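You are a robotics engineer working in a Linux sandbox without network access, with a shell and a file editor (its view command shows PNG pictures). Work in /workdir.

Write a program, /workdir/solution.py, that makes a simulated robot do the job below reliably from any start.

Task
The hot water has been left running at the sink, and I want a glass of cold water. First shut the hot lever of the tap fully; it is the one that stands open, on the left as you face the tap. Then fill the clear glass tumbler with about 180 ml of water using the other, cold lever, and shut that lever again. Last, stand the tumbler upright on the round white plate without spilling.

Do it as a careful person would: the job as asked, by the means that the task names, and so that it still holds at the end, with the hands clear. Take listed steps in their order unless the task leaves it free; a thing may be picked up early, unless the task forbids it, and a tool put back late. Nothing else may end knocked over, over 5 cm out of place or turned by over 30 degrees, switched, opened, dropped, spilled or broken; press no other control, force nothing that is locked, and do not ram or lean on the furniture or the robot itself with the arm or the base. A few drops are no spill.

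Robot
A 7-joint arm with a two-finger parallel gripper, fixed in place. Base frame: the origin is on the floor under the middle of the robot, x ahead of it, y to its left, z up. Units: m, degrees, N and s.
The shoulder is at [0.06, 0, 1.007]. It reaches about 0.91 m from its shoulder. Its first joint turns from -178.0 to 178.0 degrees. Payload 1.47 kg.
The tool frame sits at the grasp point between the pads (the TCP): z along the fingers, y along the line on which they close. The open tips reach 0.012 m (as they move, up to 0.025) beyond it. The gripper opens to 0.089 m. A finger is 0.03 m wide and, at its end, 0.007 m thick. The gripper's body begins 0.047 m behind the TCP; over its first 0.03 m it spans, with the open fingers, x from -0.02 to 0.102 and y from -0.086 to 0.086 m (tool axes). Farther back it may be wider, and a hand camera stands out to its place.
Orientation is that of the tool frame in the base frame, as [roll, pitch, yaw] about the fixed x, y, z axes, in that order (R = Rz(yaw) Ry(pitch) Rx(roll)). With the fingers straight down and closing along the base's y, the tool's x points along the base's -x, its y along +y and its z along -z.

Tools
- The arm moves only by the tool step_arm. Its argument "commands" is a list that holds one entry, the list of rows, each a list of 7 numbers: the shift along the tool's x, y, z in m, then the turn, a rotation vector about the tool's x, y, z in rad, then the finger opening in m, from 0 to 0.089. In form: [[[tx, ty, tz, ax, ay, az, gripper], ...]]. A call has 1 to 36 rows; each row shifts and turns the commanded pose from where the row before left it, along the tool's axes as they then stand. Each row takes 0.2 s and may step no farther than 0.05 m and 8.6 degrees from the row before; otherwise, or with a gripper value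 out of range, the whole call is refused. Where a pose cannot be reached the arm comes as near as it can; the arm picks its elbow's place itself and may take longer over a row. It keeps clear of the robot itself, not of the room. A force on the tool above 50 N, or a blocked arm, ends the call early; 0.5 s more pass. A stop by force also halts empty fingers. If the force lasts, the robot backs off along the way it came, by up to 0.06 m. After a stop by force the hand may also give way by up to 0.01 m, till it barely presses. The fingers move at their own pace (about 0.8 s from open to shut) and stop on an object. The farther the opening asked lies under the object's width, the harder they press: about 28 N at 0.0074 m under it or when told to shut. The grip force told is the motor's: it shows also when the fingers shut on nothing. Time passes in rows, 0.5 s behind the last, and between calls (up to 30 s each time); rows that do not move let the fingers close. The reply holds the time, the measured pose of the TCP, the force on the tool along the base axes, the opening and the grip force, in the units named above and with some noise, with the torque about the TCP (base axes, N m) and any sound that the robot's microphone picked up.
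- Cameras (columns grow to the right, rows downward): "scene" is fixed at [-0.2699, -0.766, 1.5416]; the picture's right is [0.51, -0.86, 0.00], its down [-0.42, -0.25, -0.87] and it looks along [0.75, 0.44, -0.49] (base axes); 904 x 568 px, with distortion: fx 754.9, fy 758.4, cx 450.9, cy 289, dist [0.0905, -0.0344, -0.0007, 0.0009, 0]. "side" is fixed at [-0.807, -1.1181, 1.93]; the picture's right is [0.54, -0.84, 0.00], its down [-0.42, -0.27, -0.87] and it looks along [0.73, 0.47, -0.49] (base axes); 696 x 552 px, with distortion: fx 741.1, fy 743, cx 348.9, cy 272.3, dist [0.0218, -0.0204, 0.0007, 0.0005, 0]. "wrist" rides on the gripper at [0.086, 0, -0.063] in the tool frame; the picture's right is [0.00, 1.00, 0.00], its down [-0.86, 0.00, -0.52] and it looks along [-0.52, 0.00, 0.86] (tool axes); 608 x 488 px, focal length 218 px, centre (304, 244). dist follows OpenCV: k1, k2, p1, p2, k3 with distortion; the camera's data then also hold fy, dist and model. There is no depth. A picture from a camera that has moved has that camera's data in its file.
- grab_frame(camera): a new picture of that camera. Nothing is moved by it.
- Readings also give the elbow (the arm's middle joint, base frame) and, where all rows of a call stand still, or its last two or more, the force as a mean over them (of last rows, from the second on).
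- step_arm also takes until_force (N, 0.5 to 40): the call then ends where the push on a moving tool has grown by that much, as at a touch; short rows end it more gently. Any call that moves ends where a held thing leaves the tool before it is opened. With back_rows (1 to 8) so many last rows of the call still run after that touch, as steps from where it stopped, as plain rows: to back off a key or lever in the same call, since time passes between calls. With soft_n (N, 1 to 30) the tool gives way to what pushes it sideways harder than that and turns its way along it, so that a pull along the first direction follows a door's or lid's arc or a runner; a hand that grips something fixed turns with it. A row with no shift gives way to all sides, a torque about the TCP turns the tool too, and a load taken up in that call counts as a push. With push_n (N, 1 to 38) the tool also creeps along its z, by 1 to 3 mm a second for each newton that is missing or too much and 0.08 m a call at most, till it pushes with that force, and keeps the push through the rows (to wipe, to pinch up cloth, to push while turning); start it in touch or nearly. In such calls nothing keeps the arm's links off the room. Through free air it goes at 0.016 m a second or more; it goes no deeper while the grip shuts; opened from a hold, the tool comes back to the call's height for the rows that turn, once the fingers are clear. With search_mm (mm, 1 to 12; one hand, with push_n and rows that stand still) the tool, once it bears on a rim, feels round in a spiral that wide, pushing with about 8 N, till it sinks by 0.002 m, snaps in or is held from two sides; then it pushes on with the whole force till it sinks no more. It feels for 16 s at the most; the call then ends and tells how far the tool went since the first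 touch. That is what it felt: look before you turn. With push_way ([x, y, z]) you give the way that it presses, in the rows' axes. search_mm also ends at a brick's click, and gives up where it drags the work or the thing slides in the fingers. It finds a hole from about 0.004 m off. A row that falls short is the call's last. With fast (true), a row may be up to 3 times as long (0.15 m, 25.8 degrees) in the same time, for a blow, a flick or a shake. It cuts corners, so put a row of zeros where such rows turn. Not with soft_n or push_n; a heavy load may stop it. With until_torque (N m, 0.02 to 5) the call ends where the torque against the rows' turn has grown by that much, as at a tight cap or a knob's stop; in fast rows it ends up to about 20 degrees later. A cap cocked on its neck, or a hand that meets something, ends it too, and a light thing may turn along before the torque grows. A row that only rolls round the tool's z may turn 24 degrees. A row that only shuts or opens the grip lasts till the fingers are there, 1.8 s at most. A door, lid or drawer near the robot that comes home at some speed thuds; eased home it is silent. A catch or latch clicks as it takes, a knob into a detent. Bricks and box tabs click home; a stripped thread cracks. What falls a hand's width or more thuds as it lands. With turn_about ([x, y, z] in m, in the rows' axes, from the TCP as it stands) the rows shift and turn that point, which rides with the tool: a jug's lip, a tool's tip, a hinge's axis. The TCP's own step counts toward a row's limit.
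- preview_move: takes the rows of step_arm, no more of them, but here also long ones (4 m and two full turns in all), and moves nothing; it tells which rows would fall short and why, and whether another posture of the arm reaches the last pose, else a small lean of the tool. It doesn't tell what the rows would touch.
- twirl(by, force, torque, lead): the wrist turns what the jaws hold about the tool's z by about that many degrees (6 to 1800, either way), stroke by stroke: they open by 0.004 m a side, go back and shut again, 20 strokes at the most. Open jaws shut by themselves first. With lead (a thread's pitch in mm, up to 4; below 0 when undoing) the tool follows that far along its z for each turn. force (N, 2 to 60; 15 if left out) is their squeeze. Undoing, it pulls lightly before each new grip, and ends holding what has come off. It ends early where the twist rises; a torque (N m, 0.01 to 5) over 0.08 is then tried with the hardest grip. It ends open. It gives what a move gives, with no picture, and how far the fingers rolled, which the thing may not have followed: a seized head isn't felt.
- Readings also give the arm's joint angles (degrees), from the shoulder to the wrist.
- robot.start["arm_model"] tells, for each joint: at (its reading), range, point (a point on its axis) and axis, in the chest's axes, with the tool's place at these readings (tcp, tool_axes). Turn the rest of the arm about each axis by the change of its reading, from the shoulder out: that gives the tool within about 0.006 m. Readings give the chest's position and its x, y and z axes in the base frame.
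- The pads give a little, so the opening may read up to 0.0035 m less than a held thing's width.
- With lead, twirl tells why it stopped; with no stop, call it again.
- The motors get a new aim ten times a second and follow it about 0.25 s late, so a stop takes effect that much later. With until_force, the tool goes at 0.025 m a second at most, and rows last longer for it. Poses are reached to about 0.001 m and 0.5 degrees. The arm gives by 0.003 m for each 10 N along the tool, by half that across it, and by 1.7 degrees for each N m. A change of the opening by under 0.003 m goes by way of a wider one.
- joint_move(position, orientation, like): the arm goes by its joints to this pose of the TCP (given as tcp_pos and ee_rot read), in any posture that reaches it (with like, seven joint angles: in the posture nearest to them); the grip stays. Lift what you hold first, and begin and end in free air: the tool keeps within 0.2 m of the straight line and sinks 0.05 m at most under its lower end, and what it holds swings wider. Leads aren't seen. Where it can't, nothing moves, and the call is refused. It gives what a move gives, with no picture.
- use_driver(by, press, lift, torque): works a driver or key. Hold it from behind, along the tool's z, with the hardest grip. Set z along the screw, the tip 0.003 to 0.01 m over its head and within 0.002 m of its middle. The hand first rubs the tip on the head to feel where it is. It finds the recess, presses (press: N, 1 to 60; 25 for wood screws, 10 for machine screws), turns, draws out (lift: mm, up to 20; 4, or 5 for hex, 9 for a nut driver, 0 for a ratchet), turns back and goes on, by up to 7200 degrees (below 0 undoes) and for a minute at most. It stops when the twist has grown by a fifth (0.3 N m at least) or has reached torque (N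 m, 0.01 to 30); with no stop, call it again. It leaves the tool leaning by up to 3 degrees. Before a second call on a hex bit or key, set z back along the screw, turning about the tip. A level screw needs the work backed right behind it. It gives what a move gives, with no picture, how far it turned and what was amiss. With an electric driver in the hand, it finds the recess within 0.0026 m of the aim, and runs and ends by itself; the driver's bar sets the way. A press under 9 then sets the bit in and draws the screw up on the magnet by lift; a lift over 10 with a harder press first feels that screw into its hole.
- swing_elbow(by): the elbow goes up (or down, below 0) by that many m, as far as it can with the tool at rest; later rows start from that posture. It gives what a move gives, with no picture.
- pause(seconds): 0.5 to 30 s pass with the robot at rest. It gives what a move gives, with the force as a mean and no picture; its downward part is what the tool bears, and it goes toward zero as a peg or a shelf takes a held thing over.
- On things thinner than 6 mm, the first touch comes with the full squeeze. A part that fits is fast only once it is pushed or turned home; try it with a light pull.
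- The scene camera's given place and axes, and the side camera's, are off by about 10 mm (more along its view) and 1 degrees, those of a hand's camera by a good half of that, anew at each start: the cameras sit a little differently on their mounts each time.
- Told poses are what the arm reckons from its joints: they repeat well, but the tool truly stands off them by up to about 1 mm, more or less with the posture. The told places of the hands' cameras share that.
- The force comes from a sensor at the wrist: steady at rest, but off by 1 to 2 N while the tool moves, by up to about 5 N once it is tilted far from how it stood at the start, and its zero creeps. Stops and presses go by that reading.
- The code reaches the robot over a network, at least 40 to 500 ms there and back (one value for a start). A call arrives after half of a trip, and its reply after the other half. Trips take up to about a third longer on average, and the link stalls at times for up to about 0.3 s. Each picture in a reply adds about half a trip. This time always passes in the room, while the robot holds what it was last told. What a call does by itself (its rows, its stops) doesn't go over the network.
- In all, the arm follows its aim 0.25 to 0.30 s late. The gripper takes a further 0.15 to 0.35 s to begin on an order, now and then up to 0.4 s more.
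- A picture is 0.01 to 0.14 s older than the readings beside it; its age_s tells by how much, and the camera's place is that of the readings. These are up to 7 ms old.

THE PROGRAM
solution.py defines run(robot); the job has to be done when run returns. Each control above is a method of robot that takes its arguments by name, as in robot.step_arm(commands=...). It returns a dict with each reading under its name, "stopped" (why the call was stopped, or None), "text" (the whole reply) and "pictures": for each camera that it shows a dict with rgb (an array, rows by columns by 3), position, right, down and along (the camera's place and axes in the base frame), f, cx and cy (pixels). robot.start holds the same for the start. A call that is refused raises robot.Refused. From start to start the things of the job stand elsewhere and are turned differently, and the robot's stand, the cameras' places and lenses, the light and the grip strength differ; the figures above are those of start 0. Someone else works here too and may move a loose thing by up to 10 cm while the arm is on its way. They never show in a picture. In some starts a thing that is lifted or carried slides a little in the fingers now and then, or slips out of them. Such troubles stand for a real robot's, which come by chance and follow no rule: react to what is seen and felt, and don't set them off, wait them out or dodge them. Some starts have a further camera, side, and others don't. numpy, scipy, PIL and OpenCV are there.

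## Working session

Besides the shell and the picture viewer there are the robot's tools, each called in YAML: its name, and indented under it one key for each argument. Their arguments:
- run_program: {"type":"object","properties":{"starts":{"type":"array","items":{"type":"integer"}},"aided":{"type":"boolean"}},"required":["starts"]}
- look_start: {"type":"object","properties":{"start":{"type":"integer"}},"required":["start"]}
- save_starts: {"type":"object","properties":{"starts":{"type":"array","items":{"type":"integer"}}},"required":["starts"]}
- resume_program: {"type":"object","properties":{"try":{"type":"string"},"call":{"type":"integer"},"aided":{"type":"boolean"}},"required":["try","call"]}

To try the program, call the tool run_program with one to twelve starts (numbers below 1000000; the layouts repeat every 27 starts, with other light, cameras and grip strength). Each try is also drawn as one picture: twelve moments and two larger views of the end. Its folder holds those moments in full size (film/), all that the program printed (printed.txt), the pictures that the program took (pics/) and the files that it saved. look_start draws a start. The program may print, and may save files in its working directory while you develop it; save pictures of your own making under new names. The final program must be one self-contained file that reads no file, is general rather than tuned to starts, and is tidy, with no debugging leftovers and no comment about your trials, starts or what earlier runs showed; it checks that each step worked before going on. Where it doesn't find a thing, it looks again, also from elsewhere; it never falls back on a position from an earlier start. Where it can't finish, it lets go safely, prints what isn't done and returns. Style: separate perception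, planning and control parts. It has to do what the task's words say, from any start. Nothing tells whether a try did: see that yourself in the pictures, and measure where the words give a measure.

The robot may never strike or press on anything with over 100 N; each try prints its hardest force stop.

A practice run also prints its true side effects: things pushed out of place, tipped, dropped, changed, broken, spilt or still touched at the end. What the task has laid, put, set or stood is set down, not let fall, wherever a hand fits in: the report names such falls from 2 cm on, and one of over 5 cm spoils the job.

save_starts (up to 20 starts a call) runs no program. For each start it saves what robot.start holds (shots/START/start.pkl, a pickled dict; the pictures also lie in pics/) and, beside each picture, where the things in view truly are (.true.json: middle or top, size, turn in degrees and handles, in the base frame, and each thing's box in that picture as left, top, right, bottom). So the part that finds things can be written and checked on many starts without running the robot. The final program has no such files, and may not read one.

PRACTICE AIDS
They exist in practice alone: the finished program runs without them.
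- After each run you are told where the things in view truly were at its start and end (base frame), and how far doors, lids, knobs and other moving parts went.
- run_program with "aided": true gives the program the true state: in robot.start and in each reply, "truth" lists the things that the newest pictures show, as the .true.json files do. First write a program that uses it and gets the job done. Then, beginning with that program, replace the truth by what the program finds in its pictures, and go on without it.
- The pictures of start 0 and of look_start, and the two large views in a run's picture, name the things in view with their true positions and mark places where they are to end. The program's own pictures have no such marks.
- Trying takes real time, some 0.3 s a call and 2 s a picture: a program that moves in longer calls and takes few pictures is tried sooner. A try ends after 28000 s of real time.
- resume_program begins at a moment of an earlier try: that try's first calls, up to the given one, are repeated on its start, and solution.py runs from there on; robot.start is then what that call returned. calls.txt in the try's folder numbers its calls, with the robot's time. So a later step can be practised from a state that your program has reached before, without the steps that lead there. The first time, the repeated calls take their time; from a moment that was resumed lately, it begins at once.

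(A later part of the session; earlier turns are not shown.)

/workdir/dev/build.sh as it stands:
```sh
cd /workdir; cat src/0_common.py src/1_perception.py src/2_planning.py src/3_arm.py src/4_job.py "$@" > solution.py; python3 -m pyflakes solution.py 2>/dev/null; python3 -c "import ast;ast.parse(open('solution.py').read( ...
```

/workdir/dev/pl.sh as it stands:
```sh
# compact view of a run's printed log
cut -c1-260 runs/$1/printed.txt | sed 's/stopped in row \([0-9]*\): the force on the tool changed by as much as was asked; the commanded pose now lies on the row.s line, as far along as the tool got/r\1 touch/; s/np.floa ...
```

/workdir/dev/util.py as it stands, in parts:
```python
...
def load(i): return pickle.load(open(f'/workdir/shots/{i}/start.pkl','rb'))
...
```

```bash
cd /workdir/dev && export OMP_NUM_THREADS=1 OPENBLAS_NUM_THREADS=1 && python3 - <<'E'
import util,numpy as np
print({tuple(np.round(util.load(i)['chest position'],4)) for i in list(range(40))+list(range(100,120))})
E
(ROUGH=1 python3 fake.py 100 101 102 103 105 107 109 111 113 114 115 116 118 > /tmp/f1.txt 2>&1 &) ; python3 fake.py 100,.07,-.07 101,-.08,.05 102,0,.1 103,.1,0 104,-.07,-.07 105,0,-.09 106,.07,.07 109,-.09,0 110,0,0,-.1,0 112,0,0,0,.1 114,0,0,-.07,-.07 116,0,0,-.07,.07 118,0,.1,-.1,0 > /tmp/f2.txt 2>&1; sleep 30; cat /tmp/f1.txt /tmp/f2.txt | sed "s/'-miss': ([^)]*),\?//; s/calls.*vol/vol/"
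```

```text
{(np.float64(0.0001), np.float64(0.0), np.float64(1.0069)), (np.float64(-0.0001), np.float64(0.0001), np.float64(1.0071)), (np.float64(-0.0001), np.float64(0.0001), np.float64(1.007)), (np.float64(-0.0001), np.float64(-0.0001), np.float64(1.0073)), (np.float64(0.0), np.float64(0.0001), np.float64(1.0069)), (np.float64(-0.0), np.float64(-0.0002), np.float64(1.0069)), (np.float64(0.0), np.float64(-0.0001), np.float64(1.0072)), (np.float64(-0.0001), np.float64(0.0), np.float64(1.0071)), (np.float64(-0.0001), np.float64(-0.0), np.float64(1.007)), (np.float64(-0.0001), np.float64(-0.0001), np.float64(1.0072)), (np.float64(0.0001), np.float64(-0.0001), np.float64(1.0069)), (np.float64(0.0), np.float64(-0.0), np.float64(1.0071)), (np.float64(-0.0001), np.float64(0.0001), np.float64(1.0069)), (np.float64(0.0), np.float64(0.0), np.float64(1.007)), (np.float64(-0.0002), np.float64(-0.0001), np.float64(1.0071)), (np.float64(0.0001), np.float64(-0.0002), np.float64(1.007)), (np.float64(0.0001), np.float64(0.0002), np.float64(1.0069)), (np.float64(-0.0), np.float64(-0.0001), np.float64(1.0071)), (np.float64(-0.0002), np.float64(-0.0001), np.float64(1.007)), (np.float64(-0.0001), np.float64(0.0), np.float64(1.0069)), (np.float64(0.0001), np.float64(0.0001), np.float64(1.007)), (np.float64(0.0), np.float64(-0.0001), np.float64(1.007)), (np.float64(0.0001), np.float64(-0.0001), np.float64(1.0068)), (np.float64(0.0002), np.float64(0.0), np.float64(1.007)), (np.float64(-0.0001), np.float64(-0.0001), np.float64(1.007)), (np.float64(0.0), np.float64(-0.0), np.float64(1.0069)), (np.float64(-0.0001), np.float64(0.0002), np.float64(1.0071)), (np.float64(-0.0001), np.float64(0.0002), np.float64(1.007)), (np.float64(-0.0001), np.float64(0.0), np.float64(1.0068)), (np.float64(0.0002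), np.float64(-0.0001), np.float64(1.007)), (np.float64(0.0), np.float64(-0.0001), np.float64(1.0069)), (np.float64(0.0001), np.float64(0.0), np.float64(1.0071)), (np.float64(-0.0), np.float64(0.0002), np.float64(1.007)), (np.float64(-0.0001), np.float64(-0.0001), np.float64(1.0069)), (np.float64(0.0001), np.float64(-0.0), np.float64(1.007)), (np.float64(0.0), np.float64(0.0001), np.float64(1.0071)), (np.float64(0.0), np.float64(0.0001), np.float64(1.007)), (np.float64(0.0), np.float64(0.0002), np.float64(1.0069))}
100 0.3 0.6 0.1 0.8 2.9 0.9 1.5 0.6 1.3 2.4 1.1 1.0 | t 303 vol 178 {'-jerk': (-0.147, 37),  'arm': (0.02, 163), 'fing': (0.036, 51), 'stand': (0.045, 3), 'elb': (0.089, 26), 'lim': (0.033, 212)}
101 0.4 0.7 0.1 0.5 2.3 J1.2 0.9 0.7 1.5 1.3 0.7 0.8 | t 302 vol 178 {'-jerk': (-0.178, 37),  'arm': (0.017, 37), 'fing': (0.04, 49), 'stand': (0.039, 13), 'elb': (0.138, 70), 'lim': (0.357, 181)}
102 J0.9 0.6 0.3 0.6 2.4 J1.4 0.6 0.5 1.8 J1.5 0.5 1.3 | t 302 vol 178 {'arm': (0.02, 168), 'fing': (0.047, 233), 'stand': (0.031, 86), 'elb': (0.136, 50), 'lim': (0.385, 2), '-jerk': (-0.208, 254), }
103 0.2 0.6 0.1 J1.1 2.0 0.6 1.4 0.7 1.1 J2.4 0.5 0.7 | t 303 vol 178 {'arm': (0.02, 166), 'fing': (0.036, 51), 'stand': (0.038, 2), 'elb': (0.102, 76), 'lim': (0.283, 125), '-jerk': (-0.115, 96), }
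105 0.3 0.6 0.1 0.5 2.9 J1.1 0.6 0.4 1.4 0.6 J1.3 0.8 | t 301 vol 178 {'-jerk': (-0.262, 36),  'arm': (0.02, 166), 'fing': (0.055, 232), 'stand': (0.027, 31), 'elb': (0.184, 291), 'lim': (0.257, 38)}
107 0.3 0.7 0.1 0.4 2.0 0.9 1.2 0.7 1.3 2.3 0.7 0.7 | t 295 vol 178 {'arm': (0.02, 163), 'fing': (0.036, 53), 'stand': (0.099, 102), 'elb': (0.056, 225), 'lim': (0.266, 163), '-jerk': (-0.124, 18), }
109 0.4 0.6 0.2 0.5 2.4 0.5 0.7 1.3 1.9 0.9 0.5 0.8 | t 295 vol 178 {'-jerk': (-0.245, 38),  'arm': (0.02, 166), 'fing': (0.042, 75), 'stand': (0.04, 7), 'elb': (0.128, 230), 'lim': (0.042, 92)}
111 0.4 0.7 0.1 0.4 2.9 0.7 1.6 0.6 1.3 J1.9 J1.5 0.8 | t 297 vol 178 {'-jerk': (-0.125, 11),  'arm': (0.014, 37), 'fing': (0.042, 75), 'stand': (0.011, 240), 'elb': (0.096, 74), 'lim': (0.047, 75)}
113 0.3 J1.3 0.1 0.4 J3.3 0.4 1.4 0.6 1.4 1.0 0.7 1.1 | t 303 vol 178 {'-jerk': (-0.242, 34),  'arm': (0.02, 163), 'fing': (0.055, 229), 'stand': (0.031, 12), 'elb': (0.131, 293), 'lim': (0.07, 73)}
114 0.3 0.5 0.2 J1.2 J2.6 J1.2 0.7 J1.3 1.4 1.4 0.7 1.3 | t 303 vol 178 {'-jerk': (-0.144, 36),  'arm': (0.02, 161), 'fing': (0.047, 227), 'stand': (0.03, 201), 'elb': (0.084, 294), 'lim': (0.134, 201)}
115 J1.1 1.2 0.1 0.2 2.8 0.3 0.6 1.1 1.3 0.8 0.8 0.7 | t 307 vol 178 {'arm': (0.019, 40), 'fing': (0.047, 53), 'stand': (0.033, 2), 'elb': (0.075, 14), 'lim': (0.059, 53), '-jerk': (-0.153, 38), }
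116 0.2 0.5 0.1 0.2 J2.7 0.2 1.1 0.8 1.1 2.3 0.5 0.7 | t 306 vol 178 {'arm': (0.019, 40), 'fing': (0.047, 53), 'stand': (0.024, 213), 'elb': (0.11, 75), 'lim': (0.283, 190), '-jerk': (-0.147, 38), }
118 J0.9 0.5 0.6 J1.5 J3.8 0.7 0.9 0.6 1.6 1.2 J1.4 0.9 | t 300 vol 178 {'arm': (0.016, 38), 'fing': (0.042, 75), 'stand': (0.023, 2), 'elb': (0.113, 75), 'lim': (0.148, 30), '-jerk': (-0.184, 38), }
100,.07,-.07 0.3 0.6 0.1 0.8 2.9 0.9 1.5 0.6 1.3 1.1 2.2 1.0 0.9 | t 306 vol 178 {'-jerk': (-0.147, 37),  'arm': (0.02, 166), 'fing': (0.036, 51), 'stand': (0.045, 3), 'elb': (0.089, 26), 'lim': (0.046, 67)}
101,-.08,.05 0.4 0.7 0.1 0.5 J2.8 J1.1 1.0 0.7 1.4 J1.9 J2.1 J1.6 0.8 | t 312 vol 178 {'-jerk': (-0.16, 30),  'arm': (0.02, 171), 'fing': (0.036, 49), 'stand': (0.039, 13), 'elb': (0.115, 72), 'lim': (0.267, 134)}
102,0,.1 J1.2 0.7 0.3 0.5 2.4 J1.4 0.7 J1.7 J2.2 1.3 J1.7 J1.3 J1.7 | t 314 vol 178 {'arm': (0.02, 180), 'fing': (0.047, 246), 'stand': (0.028, 89), 'elb': (0.135, 52), 'lim': (0.279, 163), '-jerk': (-0.209, 37), }
103,.1,0 J1.1 0.5 0.2 J1.2 2.0 0.6 1.3 0.7 J2.1 1.1 2.2 0.5 0.7 | t 312 vol 178 {'arm': (0.02, 171), 'fing': (0.036, 50), 'stand': (0.023, 219), 'elb': (0.097, 73), 'lim': (0.283, 196), '-jerk': (-0.115, 94), }
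104,-.07,-.07 0.4 0.7 0.1 0.5 J3.1 J1.2 0.9 0.7 1.4 J1.9 1.7 0.6 0.7 | t 293 vol 178 {'-jerk': (-0.134, 31),  'arm': (0.02, 162), 'fing': (0.036, 50), 'stand': (0.041, 4), 'elb': (0.062, 227), 'lim': (0.194, 1)}
105,0,-.09 0.3 0.6 0.1 0.5 2.9 J1.2 0.6 J1.3 1.4 1.1 J1.6 J1.2 0.8 | t 301 vol 178 {'-jerk': (-0.262, 36),  'arm': (0.02, 167), 'fing': (0.055, 233), 'stand': (0.027, 31), 'elb': (0.183, 291), 'lim': (0.257, 38)}
106,.07,.07 0.3 0.6 0.1 0.4 2.6 0.6 0.7 0.7 1.4 1.1 0.9 0.6 0.7 | t 313 vol 178 {'-jerk': (-0.271, 38),  'arm': (0.02, 179), 'fing': (0.047, 245), 'stand': (0.045, 4), 'elb': (0.176, 76), 'lim': (0.25, 1)}
109,-.09,0 0.4 0.6 0.2 0.5 2.4 0.5 0.7 1.3 1.9 1.4 J1.9 J1.4 0.9 | t 308 vol 178 {'-jerk': (-0.245, 38),  'arm': (0.02, 177), 'fing': (0.042, 75), 'stand': (0.04, 7), 'elb': (0.122, 268), 'lim': (0.042, 92)}
110,0,0,-.1,0 0.4 0.7 0.1 0.3 2.6 0.4 0.9 0.7 1.4 1.9 0.6 0.7 | t 287 vol 178 {'-jerk': (-0.133, 98),  'arm': (0.02, 161), 'fing': (0.036, 51), 'stand': (0.04, 4), 'elb': (0.059, 221), 'lim': (0.254, 1)}
112,0,0,0,.1 0.3 0.6 0.1 0.3 J2.9 J1.3 0.7 0.6 1.5 1.2 4.1 J1.6 | t 301 vol 178 {'-jerk': (-0.203, 39),  'arm': (0.019, 39), 'fing': (0.047, 52), 'stand': (0.019, 240), 'elb': (-0.039, 245), 'lim': (0.143, 245)}
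114,0,0,-.07,-.07 0.3 0.5 0.2 J1.2 J2.6 J1.2 0.7 J1.3 1.4 J2.0 J1.4 0.9 | t 293 vol 178 {'-jerk': (-0.142, 36),  'arm': (0.02, 159), 'fing': (0.047, 225), 'stand': (0.03, 198), 'elb': (0.15, 75), 'lim': (0.134, 198)}
116,0,0,-.07,.07 J1.2 0.5 0.1 0.2 J2.7 1.0 1.4 0.7 1.4 J2.9 0.8 0.8 | t 301 vol 178 {'arm': (0.019, 40), 'fing': (0.042, 77), 'stand': (0.007, 204), 'elb': (0.072, 77), 'lim': (0.164, 204), '-jerk': (-0.147, 38), }
118,0,.1,-.1,0 J1.6 0.8 0.3 J1.2 J3.6 J1.2 0.8 J1.4 J2.2 1.1 J1.5 J1.4 0.9 | t 301 vol 178 {'arm': (0.02, 174), 'fing': (0.036, 48), 'stand': (0.023, 2), 'elb': (0.15, 72), 'lim': (0.176, 83), '-jerk': (-0.115, 89), }
```

```bash
cd /workdir; sh dev/build.sh dev/wrap.py
```

```text
(no output)
```

run_program:
  starts: [108,112,116,118]
  aided: true

```text
start 108: the program ran to its end; ended at 332 s after 153 calls; force stops 0; side effects: none; picture: runs/014_start108/film.png
truly, at the start (base frame, m): hot tap middle [0.454, -0.634, 0.977], turned to 60.0 degrees (shut 0.0, open 85.0); tumbler middle [0.481, -0.141, 0.96], turned -45.0 degrees; plate top [0.777, -0.302, 0.92], turned 91.0 degrees
truly, at the end (base frame, m): hot tap middle [0.467, -0.646, 0.987], turned to 0.0 degrees (shut 0.0, open 85.0); tumbler middle [0.778, -0.304, 0.966], turned -80.0 degrees; plate top [0.777, -0.302, 0.92], turned 91.0 degrees; side plate middle [0.777, -0.302, 0.924], turned 91.0 degrees; left sink stopper middle [0.492, -0.613, 0.93], turned -135.0 degrees; table lamp middle [0.778, 0.078, 1.049], turned -45.0 degrees; lamp switch middle [0.754, 0.055, 0.945], slid to -0.0 (shut 0.0, open 0.003); twin lever tap spout middle [0.362, -0.631, 1.141], turned to 0.0 degrees (shut 0.0, open 60.0)
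truly, parts that move: hot tap turns from 0 (shut) to 85 (open) degrees: 60 at the start, 0 to 60 on the way, 0 at the end; twin lever tap spout turns from 0 (shut) to 60 (open) degrees: 0 at the start, 0 to 0 on the way, 0 at the end; cold tap turns from 0 (shut) to 85 (open) degrees: 0 at the start, 0 to 21.4 on the way, 0 at the end; lamp switch slides from 0 (shut) to 3 (open) mm: -0 at the start, -0 to -0 on the way, -0 at the end
ked; the commanded pose now lies on the row's line, as far along as the tool got [-2.0, 1.9, -1.8] [  86  -57 -141   50   18   48  -60]
    stopped 247.3 stopped in row 5: the force on the tool changed by as much as was asked; the commanded pose now lies on the row's line, as far along as the tool got [-3.5, 6.1, -0.5] [  87  -57 -141   49   18   49  -59]
    press_home (array([-0.0013, -0.0733,  1.0307]), 0.0129)
    reach ((0.02, 8), 1.09, False)
26_read_lever 265.1 [  60   75 -120  136   89   44  -35] [('hot ', 0.0, None), ('tumb', [0.481, -0.141, 0.96], 0), ('cold', 0.0, None)]
    find_lever 0.5
The glass holds about 180 ml.
    reach ((np.float64(86.3043086391017), 45), 0.7, False)
27_close_in 279.0 [  77   12 -142  132   70   97 -128] [('hot ', 0.0, None), ('tumb', [0.481, -0.141, 0.96], 0)]
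    find_glass [ 0.4815 -0.1422  0.914 ]
28_close_in 282.3 [  76    4 -135  137   71   85 -136] [('hot ', 0.0, None), ('tumb', [0.481, -0.141, 0.96], 0)]
    find_glass [ 0.4819 -0.1421  0.914 ]
29_close_in 287.5 [  80    6 -129  139   79   80 -134] [('hot ', 0.0, None), ('tumb', [0.481, -0.141, 0.96], 0)]
30_check_hold 292.4 [  83    8 -133  138   79   81 -132] [('hot ', 0.0, None), ('tumb', [0.483, -0.142, 0.972], 0)]
    check_hold (0.0007, 0.0768, 0.8)
    find_plate None
31_check_hold 298.9 [  90  -11 -129  124   77   61 -126] [('hot ', 0.0, None), ('tumb', [0.567, -0.189, 0.972], 0)]
    check_hold (0.0006, 0.0768, 0.9)
    find_plate [ 0.7773 -0.3031  0.914 ]
32_check_hold 305.5 [ 100  -26 -130  108   70   46 -117] [('hot ', 0.0, None), ('tumb', [0.651, -0.235, 0.992], 0)]
    check_hold (0.0002, 0.0768, 1.0)
    find_plate [ 0.7781 -0.3029  0.914 ]
33_check_hold 311.7 [ 114  -40 -135   89   61   37 -107] [('hot ', 0.0, None), ('tumb', [0.732, -0.278, 0.992], 0)]
    check_hold (0.0005, 0.0768, 1.1)
    find_plate None
34_check_hold 316.4 [ 123  -47 -141   75   56   36 -100] [('hot ', 0.0, None), ('tumb', [0.778, -0.304, 0.992], 0)]
    check_hold (0.0003, 0.0768, 0.8)
    find_plate None
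    stopped 321.3 stopped in row 18: the force on the tool changed by as much as was asked; the commanded pose now lies on the row's line, as far along as the tool got [-0.2, 0.0, -2.2] [ 122  -50 -139   76   56   34 -102]
    lower -0.0001
35_see_it_stand 329.3 [ 109  -36 -137   86   58   43 -100] [('hot ', 0.0, None), ('tumb', [0.778, -0.304, 0.966], 0)]
    find_plate [ 0.7768 -0.3031  0.914 ]
    find_glass [ 0.7788 -0.305   0.92  ]
Done.
cpu 24.627305991 time 331.6

start 112: the program ran to its end; ended at 320 s after 162 calls; force stops 0; side effects: none; picture: runs/014_start112/film.png
truly, at the start (base frame, m): hot tap middle [0.769, 0.023, 0.977], turned to 60.0 degrees (shut 0.0, open 85.0); tumbler middle [0.44, 0.39, 0.96], turned 0.0 degrees; plate top [0.689, 0.401, 0.92], turned -79.0 degrees; twin lever tap spout middle [0.702, -0.041, 1.141], turned to 0.0 degrees (shut 0.0, open 60.0); cold tap middle [0.787, -0.105, 0.987], turned to 0.0 degrees (shut 0.0, open 85.0)
truly, at the end (base frame, m): hot tap middle [0.787, 0.023, 0.987], turned to -0.0 degrees (shut 0.0, open 85.0); tumbler middle [0.689, 0.403, 0.966], turned -28.0 degrees; plate top [0.689, 0.401, 0.92], turned -79.0 degrees; side plate middle [0.689, 0.401, 0.924], turned -79.0 degrees; twin lever tap spout middle [0.702, -0.041, 1.141], turned to 0.0 degrees (shut 0.0, open 60.0); left sink stopper middle [0.781, 0.038, 0.93], turned -90.0 degrees
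truly, parts that move: hot tap turns from 0 (shut) to 85 (open) degrees: 60 at the start, -0 to 60 on the way, -0 at the end; twin lever tap spout turns from 0 (shut) to 60 (open) degrees: 0 at the start, 0 to 0 on the way, 0 at the end; cold tap turns from 0 (shut) to 85 (open) degrees: 0 at the start, 0 to 19.1 on the way, -0 at the end; lamp switch slides from 0 (shut) to 3 (open) mm: -0 at the start, -0 to -0 on the way, -0 at the end
'tumb', [0.44, 0.39, 0.96], 0)]
    find_plate [0.6891 0.4009 0.914 ]
    find_glass [0.4395 0.3888 0.914 ]
    reach ((30, 34, 0), 1.02, False)
    stopped 246.5 stopped in row 8: the force on the tool changed by as much as was asked; the commanded pose now lies on the row's line, as far along as the tool got [1.3, 0.5, -0.1] [  6  39 -38  77  85  63 -82]
    stopped 248.3 stopped in row 6: the force on the tool changed by as much as was asked; the commanded pose now lies on the row's line, as far along as the tool got [-0.8, 0.3, -0.2] [  6  39 -38  77  85  63 -82]
    press_home (array([ 0.008 , -0.0686,  1.0321]), 0.0148)
    reach ((0.02, -8), 0.64, False)
29_read_lever 264.6 [-36 -23  68 117 -45  50  89] [('hot ', -0.0, None), ('tumb', [0.44, 0.39, 0.96], 0), ('cold', -0.0, None)]
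    find_lever -0.5
The glass holds about 178 ml.
    reach ((np.float64(105.64758348116456), 45), 0.7, False)
30_close_in 279.8 [  21    4  -10  117   71   84 -122] [('hot ', -0.0, None), ('tumb', [0.44, 0.39, 0.96], 0)]
    find_glass [0.4395 0.3884 0.914 ]
31_close_in 282.4 [  22   11   -8  121   75   79 -131] [('hot ', -0.0, None), ('tumb', [0.44, 0.39, 0.96], 0)]
    find_glass [0.4397 0.3884 0.914 ]
32_close_in 287.0 [  26   11   -4  121   80   72 -129] [('hot ', -0.0, None), ('tumb', [0.44, 0.39, 0.96], 0)]
33_check_hold 290.9 [  26   10   -4  120   79   72 -127] [('hot ', -0.0, None), ('tumb', [0.439, 0.39, 0.972], 0)]
    check_hold (0.0017, 0.0772, 3.4)
    find_plate None
34_check_hold 296.7 [  25   17   -4  109   83   66 -122] [('hot ', -0.0, None), ('tumb', [0.533, 0.395, 0.985], 0)]
    check_hold (0.0014, 0.0772, 2.8)
    find_plate None
35_check_hold 302.4 [  24   26   -4   95   87   59 -116] [('hot ', -0.0, None), ('tumb', [0.627, 0.399, 0.992], 0)]
    check_hold (0.0014, 0.0772, 2.1)
    find_plate None
36_check_hold 306.8 [  26   35   -7   84   89   54 -111] [('hot ', -0.0, None), ('tumb', [0.689, 0.402, 0.991], 0)]
    check_hold (0.0015, 0.0772, 2.1)
    find_plate None
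    stopped 311.1 stopped in row 18: the force on the tool changed by as much as was asked; the commanded pose now lies on the row's line, as far along as the tool got [1.8, -2.5, -2.9] [  26   36   -6   85   91   54 -114]
    lower -0.0018
37_see_it_stand 318.1 [  20   24   -8   93   84   61 -110] [('hot ', -0.0, None), ('tumb', [0.689, 0.403, 0.966], 0), ('cold', -0.0, None)]
    find_plate [0.6882 0.4006 0.914 ]
    find_glass [0.6887 0.402  0.92  ]
Done.
cpu 30.793082805 time 319.9

start 116: the program ran to its end; ended at 366 s after 185 calls; force stops 0; side effects: none; picture: runs/014_start116/film.png
truly, at the start (base frame, m): hot tap middle [0.454, -0.634, 0.977], turned to 60.0 degrees (shut 0.0, open 85.0); tumbler middle [0.481, -0.141, 0.96], turned -45.0 degrees; plate top [0.79, -0.237, 0.92], turned 80.0 degrees
truly, at the end (base frame, m): hot tap middle [0.466, -0.647, 0.987], turned to 0.0 degrees (shut 0.0, open 85.0); tumbler middle [0.79, -0.237, 0.966], turned -65.0 degrees; plate top [0.79, -0.237, 0.92], turned 80.0 degrees; side plate middle [0.79, -0.237, 0.924], turned 80.0 degrees; table lamp middle [0.778, 0.078, 1.049], turned -45.0 degrees; lamp switch middle [0.754, 0.054, 0.945], slid to -0.0 (shut 0.0, open 0.003)
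truly, parts that move: hot tap turns from 0 (shut) to 85 (open) degrees: 60 at the start, 0 to 60 on the way, 0 at the end; twin lever tap spout turns from 0 (shut) to 60 (open) degrees: 0 at the start, 0 to 0 on the way, 0 at the end; cold tap turns from 0 (shut) to 85 (open) degrees: 0 at the start, 0 to 22.8 on the way, -0 at the end; lamp switch slides from 0 (shut) to 3 (open) mm: -0 at the start, -0 to -0 on the way, -0 at the end; bread maker warm key slides from 0 (shut) to 2 (open) mm: -0 at the start, -0 to -0 on the way, -0 at the end
anged by as much as was asked; the commanded pose now lies on the row's line, as far along as the tool got [3.0, -2.6, 1.6] [-81  54  10  47  47  54 -68]
    stopped 283.7 stopped in row 5: the force on the tool changed by as much as was asked; the commanded pose now lies on the row's line, as far along as the tool got [-0.2, 6.4, 3.1] [-81  54  10  46  46  54 -68]
    press_home (array([ 0.0057, -0.0709,  1.0327]), 0.0123)
    reach ((-0.02, 0), 0.49, False)
32_read_lever 301.2 [-95 -55  54 145  42  18   1] [('hot ', 0.0, None), ('tumb', [0.479, -0.143, 0.96], 0)]
    find_lever 0.5
The glass holds about 179 ml.
    reach ((np.float64(86.22397914356053), 45), 0.66, False)
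33_close_in 314.9 [ -66  -10    3  132   66   91 -126] [('hot ', 0.0, None), ('tumb', [0.479, -0.143, 0.96], 0)]
    find_glass [ 0.4795 -0.1437  0.914 ]
34_close_in 318.1 [ -63   -3    4  138   69   83 -135] [('hot ', 0.0, None), ('tumb', [0.479, -0.143, 0.96], 0)]
    find_glass [ 0.4796 -0.1434  0.914 ]
35_close_in 323.2 [ -57   -4    9  139   76   76 -133] [('hot ', 0.0, None), ('tumb', [0.479, -0.143, 0.96], 0)]
36_check_hold 328.1 [ -57   -6    9  139   76   77 -131] [('hot ', 0.0, None), ('tumb', [0.479, -0.143, 0.972], 0)]
    check_hold (0.0017, 0.0788, 0.5)
    find_plate [ 0.7892 -0.2384  0.914 ]
37_check_hold 334.4 [ -52    7   12  125   82   66 -128] [('hot ', 0.0, None), ('tumb', [0.57, -0.17, 0.971], 0)]
    check_hold (0.0018, 0.0788, 0.6)
    find_plate [ 0.7897 -0.2379  0.914 ]
38_check_hold 340.9 [ -51   18   18  108   81   56 -120] [('hot ', 0.0, None), ('tumb', [0.66, -0.198, 0.991], 0)]
    check_hold (0.0017, 0.0788, 0.2)
    find_plate [ 0.7899 -0.2379  0.914 ]
39_check_hold 347.1 [ -44   33   18   88   77   48 -111] [('hot ', 0.0, None), ('tumb', [0.751, -0.225, 0.99], 0)]
    check_hold (0.0017, 0.0788, 0.7)
    find_plate None
40_check_hold 351.1 [ -40   40   17   78   75   45 -107] [('hot ', 0.0, None), ('tumb', [0.79, -0.237, 0.992], 0)]
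    check_hold (0.0017, 0.0788, 0.7)
    find_plate None
    stopped 355.8 stopped in row 18: the force on the tool changed by as much as was asked; the commanded pose now lies on the row's line, as far along as the tool got [2.5, -0.6, -1.7] [ -40   42   18   78   76   44 -110]
    lower -0.0016
41_see_it_stand 363.5 [ -48   28   16   88   75   53 -106] [('hot ', 0.0, None), ('tumb', [0.79, -0.237, 0.966], 0)]
    find_plate [ 0.7898 -0.2382  0.914 ]
    find_glass [ 0.7901 -0.2388  0.92  ]
Done.
cpu 32.846485263 time 365.8

start 118: the program ran to its end; ended at 437 s after 222 calls; force stops 0; side effects: none; picture: runs/014_start118/film.png
truly, at the start (base frame, m): hot tap middle [0.819, 0.023, 0.977], turned to 60.0 degrees (shut 0.0, open 85.0); tumbler middle [0.49, 0.39, 0.96], turned 0.0 degrees; plate top [0.726, 0.51, 0.92], turned -173.0 degrees; twin lever tap spout middle [0.752, -0.041, 1.141], turned to 0.0 degrees (shut 0.0, open 60.0)
truly, at the end (base frame, m): hot tap middle [0.837, 0.023, 0.987], turned to 0.0 degrees (shut 0.0, open 85.0); tumbler middle [0.727, 0.51, 0.966], turned -29.0 degrees; plate top [0.726, 0.51, 0.92], turned -173.0 degrees; side plate middle [0.726, 0.51, 0.924], turned -173.0 degrees; table lamp middle [0.545, 0.755, 1.049], turned 0.0 degrees; lamp switch middle [0.545, 0.722, 0.945], slid to -0.0 (shut 0.0, open 0.003); left sink stopper middle [0.831, 0.175, 0.93], turned -90.0 degrees
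truly, parts that move: hot tap turns from 0 (shut) to 85 (open) degrees: 60 at the start, 0 to 60 on the way, 0 at the end; twin lever tap spout turns from 0 (shut) to 60 (open) degrees: 0 at the start, 0 to 0 on the way, 0 at the end; cold tap turns from 0 (shut) to 85 (open) degrees: 0 at the start, 0 to 16.7 on the way, 0 at the end; lamp switch slides from 0 (shut) to 3 (open) mm: -0 at the start, -0 to -0 on the way, -0 at the end
1 [  56    6  -39  130   90   64 -130] [('hot ', 0.0, None), ('tumb', [0.49, 0.389, 0.96], 0)]
    find_glass None
    reach ((0.02, 8), 0.38, False)
40_search 360.1 [  3 -38  15 121   8  56   3] [('hot ', 0.0, None), ('tumb', [0.49, 0.389, 0.96], 0)]
    find_glass [0.4901 0.39   0.914 ]
    reach ((np.float64(102.28050937530031), 15), 1.04, False)
41_close_in 371.3 [  47   13  -40  110   77   88 -121] [('hot ', 0.0, None), ('tumb', [0.49, 0.389, 0.96], 0)]
    find_glass [0.4911 0.3893 0.914 ]
42_close_in 373.9 [  48   20  -40  114   84   87 -130] [('hot ', 0.0, None), ('tumb', [0.49, 0.389, 0.96], 0)]
    find_glass None
Trouble: the glass cannot be gripped.
    reach ((-0.02, 8), 0.4, False)
43_search 383.5 [  4 -45  15 124   8  60   4] [('hot ', 0.0, None), ('tumb', [0.49, 0.389, 0.96], 0)]
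    find_glass [0.4902 0.39   0.914 ]
    reach ((np.float64(87.27330666045273), 15), 1.11, False)
44_close_in 395.9 [  73   -8  -56  128   78   59 -118] [('hot ', 0.0, None), ('tumb', [0.49, 0.389, 0.96], 0)]
    find_glass [0.4912 0.3892 0.914 ]
45_close_in 398.6 [  74    9  -59  130   93   69 -130] [('hot ', 0.0, None), ('tumb', [0.49, 0.389, 0.96], 0)]
    find_glass [0.4917 0.3903 0.914 ]
46_close_in 403.1 [  76   14  -54  124  100   66 -128] [('hot ', 0.0, None), ('tumb', [0.49, 0.389, 0.96], 0)]
47_check_hold 407.2 [  76   13  -54  124   98   65 -126] [('hot ', 0.0, None), ('tumb', [0.491, 0.389, 0.971], 0)]
    check_hold (0.0005, 0.0775, 1.5)
    find_plate [0.7281 0.5108 0.914 ]
48_check_hold 412.9 [  74   27  -51  110  112   58 -119] [('hot ', 0.0, None), ('tumb', [0.574, 0.432, 0.971], 0)]
    check_hold (0.0003, 0.0775, 1.6)
    find_plate [0.7287 0.5101 0.914 ]
49_check_hold 418.9 [  70   40  -50   91  119   46 -106] [('hot ', 0.0, None), ('tumb', [0.658, 0.474, 0.991], 0)]
    check_hold (0.0005, 0.0775, 1.2)
    find_plate [0.7276 0.5107 0.914 ]
50_check_hold 424.0 [ 64  56 -48  67 119  33 -90] [('hot ', 0.0, None), ('tumb', [0.726, 0.51, 0.99], 0)]
    check_hold (0.0003, 0.0775, 0.8)
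    find_plate None
    stopped 428.4 stopped in row 17: the force on the tool changed by as much as was asked; the commanded pose now lies on the row's line, as far along as the tool got [0.1, -0.1, -2.5] [ 64  58 -48  68 124  34 -93]
    lower 0.0004
51_see_it_stand 435.4 [ 74  37 -53  90 116  35 -98] [('hot ', 0.0, None), ('tumb', [0.727, 0.51, 0.966], 0)]
    find_plate [0.7272 0.5104 0.914 ]
    find_glass [0.7282 0.5101 0.92  ]
Done.
cpu 63.319253583 time 437.2
```

```bash
cd /workdir; sh dev/pl.sh 014_start118; cat dev/lg.py
```

```text
 find_sink (([ 0.832, -0.048]), 0.0, 1.7)
 reach None
 jump (True, ([-81, -14, 76, 102, -1, 100, 86]), ([-79, -12, 75, 102, -2, 100, 87]))
 jump (True, ([-79, 22, 121, 98, -29, 82, 41]), ([-77, 23, 120, 98, -30, 83, 42]))
 reach ((-0.02, -8), 1.53, True)
 reach ((0.02, 8), 0.23, False)
1_survey 9.7 [-92 50 150 118 -52 78 46] 
 find_sink (([ 0.832, -0.048]), 0.0, 1.69)
 fit_sink (([ 0.8361, -0.0419]), -0.39, ([0.0003, 0.002 , 0.0058]), 0.96)
 reach ((0.02, 8), 0.76, False)
2_survey 17.6 [-89 11 127 116 -78 52 94] 
 reach ((0.02, -8), 0.39, False)
3_survey 25.9 [-118 66 139 110 -60 84 21] 
 jump (True, ([-153, 46, 140, 114, -21, 63, -11]), ([-150, 48, 139, 114, -24, 65, -8]))
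 reach ((-0.02, 0), 1.24, True)
4_survey 31.1 [-123 59 105 121 -28 28 -32] 
 fit_sink (([ 0.8369, -0.0407]), -0.08, ([0.0009, 0.0027, 0.0065]), 0.96)
 find_swivel 0.0
 find_lever 60.0
 find_lever 2.0
 find_glass [0.4903 0.3899 0.914 ]
 reach ((20, 34, -10), 3.23, False)
 stopped 51.1 r17 touch [-0.3, -0.6, 0.4] [-134 -46 126 86 8 16 28]
 stopped 53.0 r6 touch [-2.7, -1.4, 2.2] [-135 -46 126 85 8 18 28]
 press_home (([-0.0098, 0.0746, 1.0268]), 0.0131)
 jump (True, ([-74, -31, 20, 112, 43, 74, -58]), ([-75, -31, 20, 112, 44, 75, -58]))
 reach ((0.02, 0), 1.16, True)
5_read_lever 65.8 [-63 1 25 110 70 48 -94] 
 find_lever -1.0
 reach ((20, 34, 0), 0.55, False)
 jump (True, ([-25, -7, 46, 95, 2, 75, 11]), ([-25, -7, 46, 95, 2, 75, 12]))
 reach ((0.02, -8), 1.42, True)
6_read_lever 95.6 [-60 -27 84 110 -38 44 83] 
 find_lever 16.0
 reach (((87.25888206973622), 30), 1.41, False)
7_close_in 109.0 [ 4 -4 10 128 82 66 -119] 
 find_glass [0.5798 0.3617 0.914 ]
 reach (((79.90908980048991), 30), 1.07, False)
8_close_in 118.0 [ 3 4 8 118 82 62 -117] 
 find_glass [0.5792 0.3616 0.914 ]
9_close_in 120.7 [ 4 12 9 120 88 58 -127] 
 find_glass [0.5792 0.3613 0.914 ]
10_close_in 125.2 [ 9 18 13 113 91 51 -126] 
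11_check_hold 129.1 [ 9 16 13 113 90 51 -124] check_hold (0.0001, 0.0775, 1.6)
12_check_hold 134.9 [ 4 6 9 125 97 50 -128] check_hold (0.0002, 0.0775, 0.3)
13_check_hold 140.7 [ -1 -1 4 134 101 49 -130] check_hold (0.0004, 0.0775, 0.7)
14_check_hold 146.4 [ -5 -5 -1 138 103 48 -131] check_hold (0.0002, 0.0775, 1.5)
15_check_hold 152.2 [ -10 -6 -6 139 104 46 -131] check_hold (0.0003, 0.0775, 1.3)
16_check_hold 156.1 [ -12 -6 -8 139 106 44 -132] check_hold (0.0001, 0.0775, 1.0)
 dip 3.0
17_check_hold 161.9 [ -12 -6 -8 139 106 44 -132] check_hold (0.0003, 0.0775, 1.0)
 water_volume 32.66803438232823
 dip 10.77
18_check_hold 170.4 [ -12 -6 -8 139 106 44 -132] check_hold (0.0001, 0.0775, 0.9)
 water_volume 108.34656038130908
 dip 3.38
19_check_hold 176.5 [ -12 -6 -8 139 105 44 -132] check_hold (0.0002, 0.0775, 1.0)
 water_volume 147.45735262133778
 dip 2.69
20_check_hold 181.8 [ -12 -6 -8 139 105 44 -132] check_hold (0.0003, 0.0775, 0.8)
 water_volume 178.54837581004026
21_check_hold 183.2 [ -12 -6 -8 139 105 44 -132] check_hold (0.0003, 0.0775, 0.8)
22_check_hold 188.9 [ -8 -9 -4 143 103 47 -131] check_hold (-0.0001, 0.0775, 1.2)
23_check_hold 194.7 [ -3 -10 1 143 100 50 -130] check_hold (0.0004, 0.0775, 1.2)
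24_check_hold 200.5 [ 2 -7 6 140 99 52 -130] check_hold (0.0001, 0.0775, 1.0)
25_check_hold 206.2 [ 7 0 11 133 97 53 -129] check_hold (0.0001, 0.0775, 1.1)
26_check_hold 211.6 [ 12 8 15 124 92 53 -127] check_hold (0.0004, 0.0775, 1.1)
 stopped 214.5 r10 touch [0.5, -0.3, -3.1] [ 12 9 15 124 92 54 -129]
 lower -0.0003
27_see_it_stand 221.5 [ 5 -4 9 128 82 66 -119] 
 find_glass [0.4913 0.3894 0.914 ]
 reach ((20, 34, 0), 0.79, False)
 stopped 240.3 r7 touch [-0.6, 0.1, -0.4] [-18 37 6 74 56 35 -69]
 stopped 242.1 r6 touch [-0.5, 0.2, -0.4] [-18 37 5 74 55 35 -69]
 press_home (([-0.0032, -0.0745, 1.0305]), 0.0127)
 reach ((0.02, -8), 1.26, False)
28_read_lever 258.3 [-64 -44 80 112 -10 38 65] 
 find_lever 1.0
The glass holds about 179 ml.
 reach (((102.15867095924395), 30), 0.98, False)
29_close_in 273.3 [ -11 11 23 111 69 78 -119] 
 find_glass [0.4913 0.3893 0.914 ]
30_close_in 276.1 [ -8 18 24 114 70 71 -127] 
 find_glass None
 jump (True, ([ -9, -19, 23, 112, 43, 71, -55]), ([-10, -19, 23, 112, 44, 71, -55]))
 jump (True, ([ -9, -44, 21, 123, 18, 59, -4]), ([ -8, -44, 21, 123, 17, 59, -4]))
 reach ((0.0, 8), 1.04, True)
31_search 285.3 [ -8 -44 21 123 17 59 -4] 
 find_glass [0.4901 0.3901 0.914 ]
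 reach (((102.28376283572688), 30), 0.95, False)
32_close_in 298.1 [ 32 11 -23 110 75 85 -120] 
 find_glass [0.4914 0.3893 0.914 ]
33_close_in 300.8 [ 32 17 -21 114 79 81 -129] 
 find_glass None
 reach ((-0.02, 8), 0.36, False)
34_search 310.5 [ -5 -47 19 124 15 61 -2] 
 find_glass [0.4902 0.3902 0.914 ]
 reach (((102.28445908474953), 30), 0.98, False)
35_close_in 323.5 [ 38 12 -30 110 76 86 -121] 
 find_glass [0.4913 0.3894 0.914 ]
36_close_in 326.2 [ 38 18 -27 114 80 83 -129] 
 find_glass None
 reach ((-0.02, 8), 0.37, False)
37_search 336.0 [ -2 -46 18 124 13 60 0] 
 find_glass [0.4902 0.3902 0.914 ]
 reach (((87.28709547526293), 15), 1.01, False)
38_close_in 348.4 [ 56 -6 -40 128 80 61 -118] 
 find_glass [0.4911 0.3892 0.914 ]
39_close_in 351.1 [ 56 6 -39 130 90 64 -130] 
 find_glass None
 reach ((0.02, 8), 0.38, False)
40_search 360.1 [ 3 -38 15 121 8 56 3] 
 find_glass [0.4901 0.39 0.914 ]
 reach (((102.28050937530031), 15), 1.04, False)
41_close_in 371.3 [ 47 13 -40 110 77 88 -121] 
 find_glass [0.4911 0.3893 0.914 ]
42_close_in 373.9 [ 48 20 -40 114 84 87 -130] 
 find_glass None
Trouble: the glass cannot be gripped.
 reach ((-0.02, 8), 0.4, False)
43_search 383.5 [ 4 -45 15 124 8 60 4] 
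 find_glass [0.4902 0.39 0.914 ]
 reach (((87.27330666045273), 15), 1.11, False)
44_close_in 395.9 [ 73 -8 -56 128 78 59 -118] 
 find_glass [0.4912 0.3892 0.914 ]
45_close_in 398.6 [ 74 9 -59 130 93 69 -130] 
 find_glass [0.4917 0.3903 0.914 ]
46_close_in 403.1 [ 76 14 -54 124 100 66 -128] 
47_check_hold 407.2 [ 76 13 -54 124 98 65 -126] check_hold (0.0005, 0.0775, 1.5)
48_check_hold 412.9 [ 74 27 -51 110 112 58 -119] check_hold (0.0003, 0.0775, 1.6)
49_check_hold 418.9 [ 70 40 -50 91 119 46 -106] check_hold (0.0005, 0.0775, 1.2)
50_check_hold 424.0 [ 64 56 -48 67 119 33 -90] check_hold (0.0003, 0.0775, 0.8)
 stopped 428.4 r17 touch [0.1, -0.1, -2.5] [ 64 58 -48 68 124 34 -93]
 lower 0.0004
51_see_it_stand 435.4 [ 74 37 -53 90 116 35 -98] 
 find_glass [0.7282 0.5101 0.92 ]
Done.
cpu 63.319253583 time 437.2
import sys,pickle,glob; sys.path.insert(0,'/workdir/dev')
from util import *
def getlog(d): return pickle.load(open(glob.glob(f'/workdir/runs/{d}/log.pkl')[0],'rb'))
if __name__=='__main__':
    ims=[]
    for a in sys.argv[3:]:
        d,tags=a.split(':'); L={e[0]:e for e in getlog(d)}
        for t in tags.split(','):
            p=list(L[t][1].values())[0]; im=cv2.resize(p['rgb'][...,::-1].copy(),(608,488)); cv2.putText(im,d[4:]+' '+t,(5,25),0,0.7,(0,255,0),2); ims.append(im)
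    sc=float(sys.argv[2]); cv2.imwrite('/workdir/v/p.png',mont(ims,int(sys.argv[1]),int(608*sc),int(488*sc)))
```

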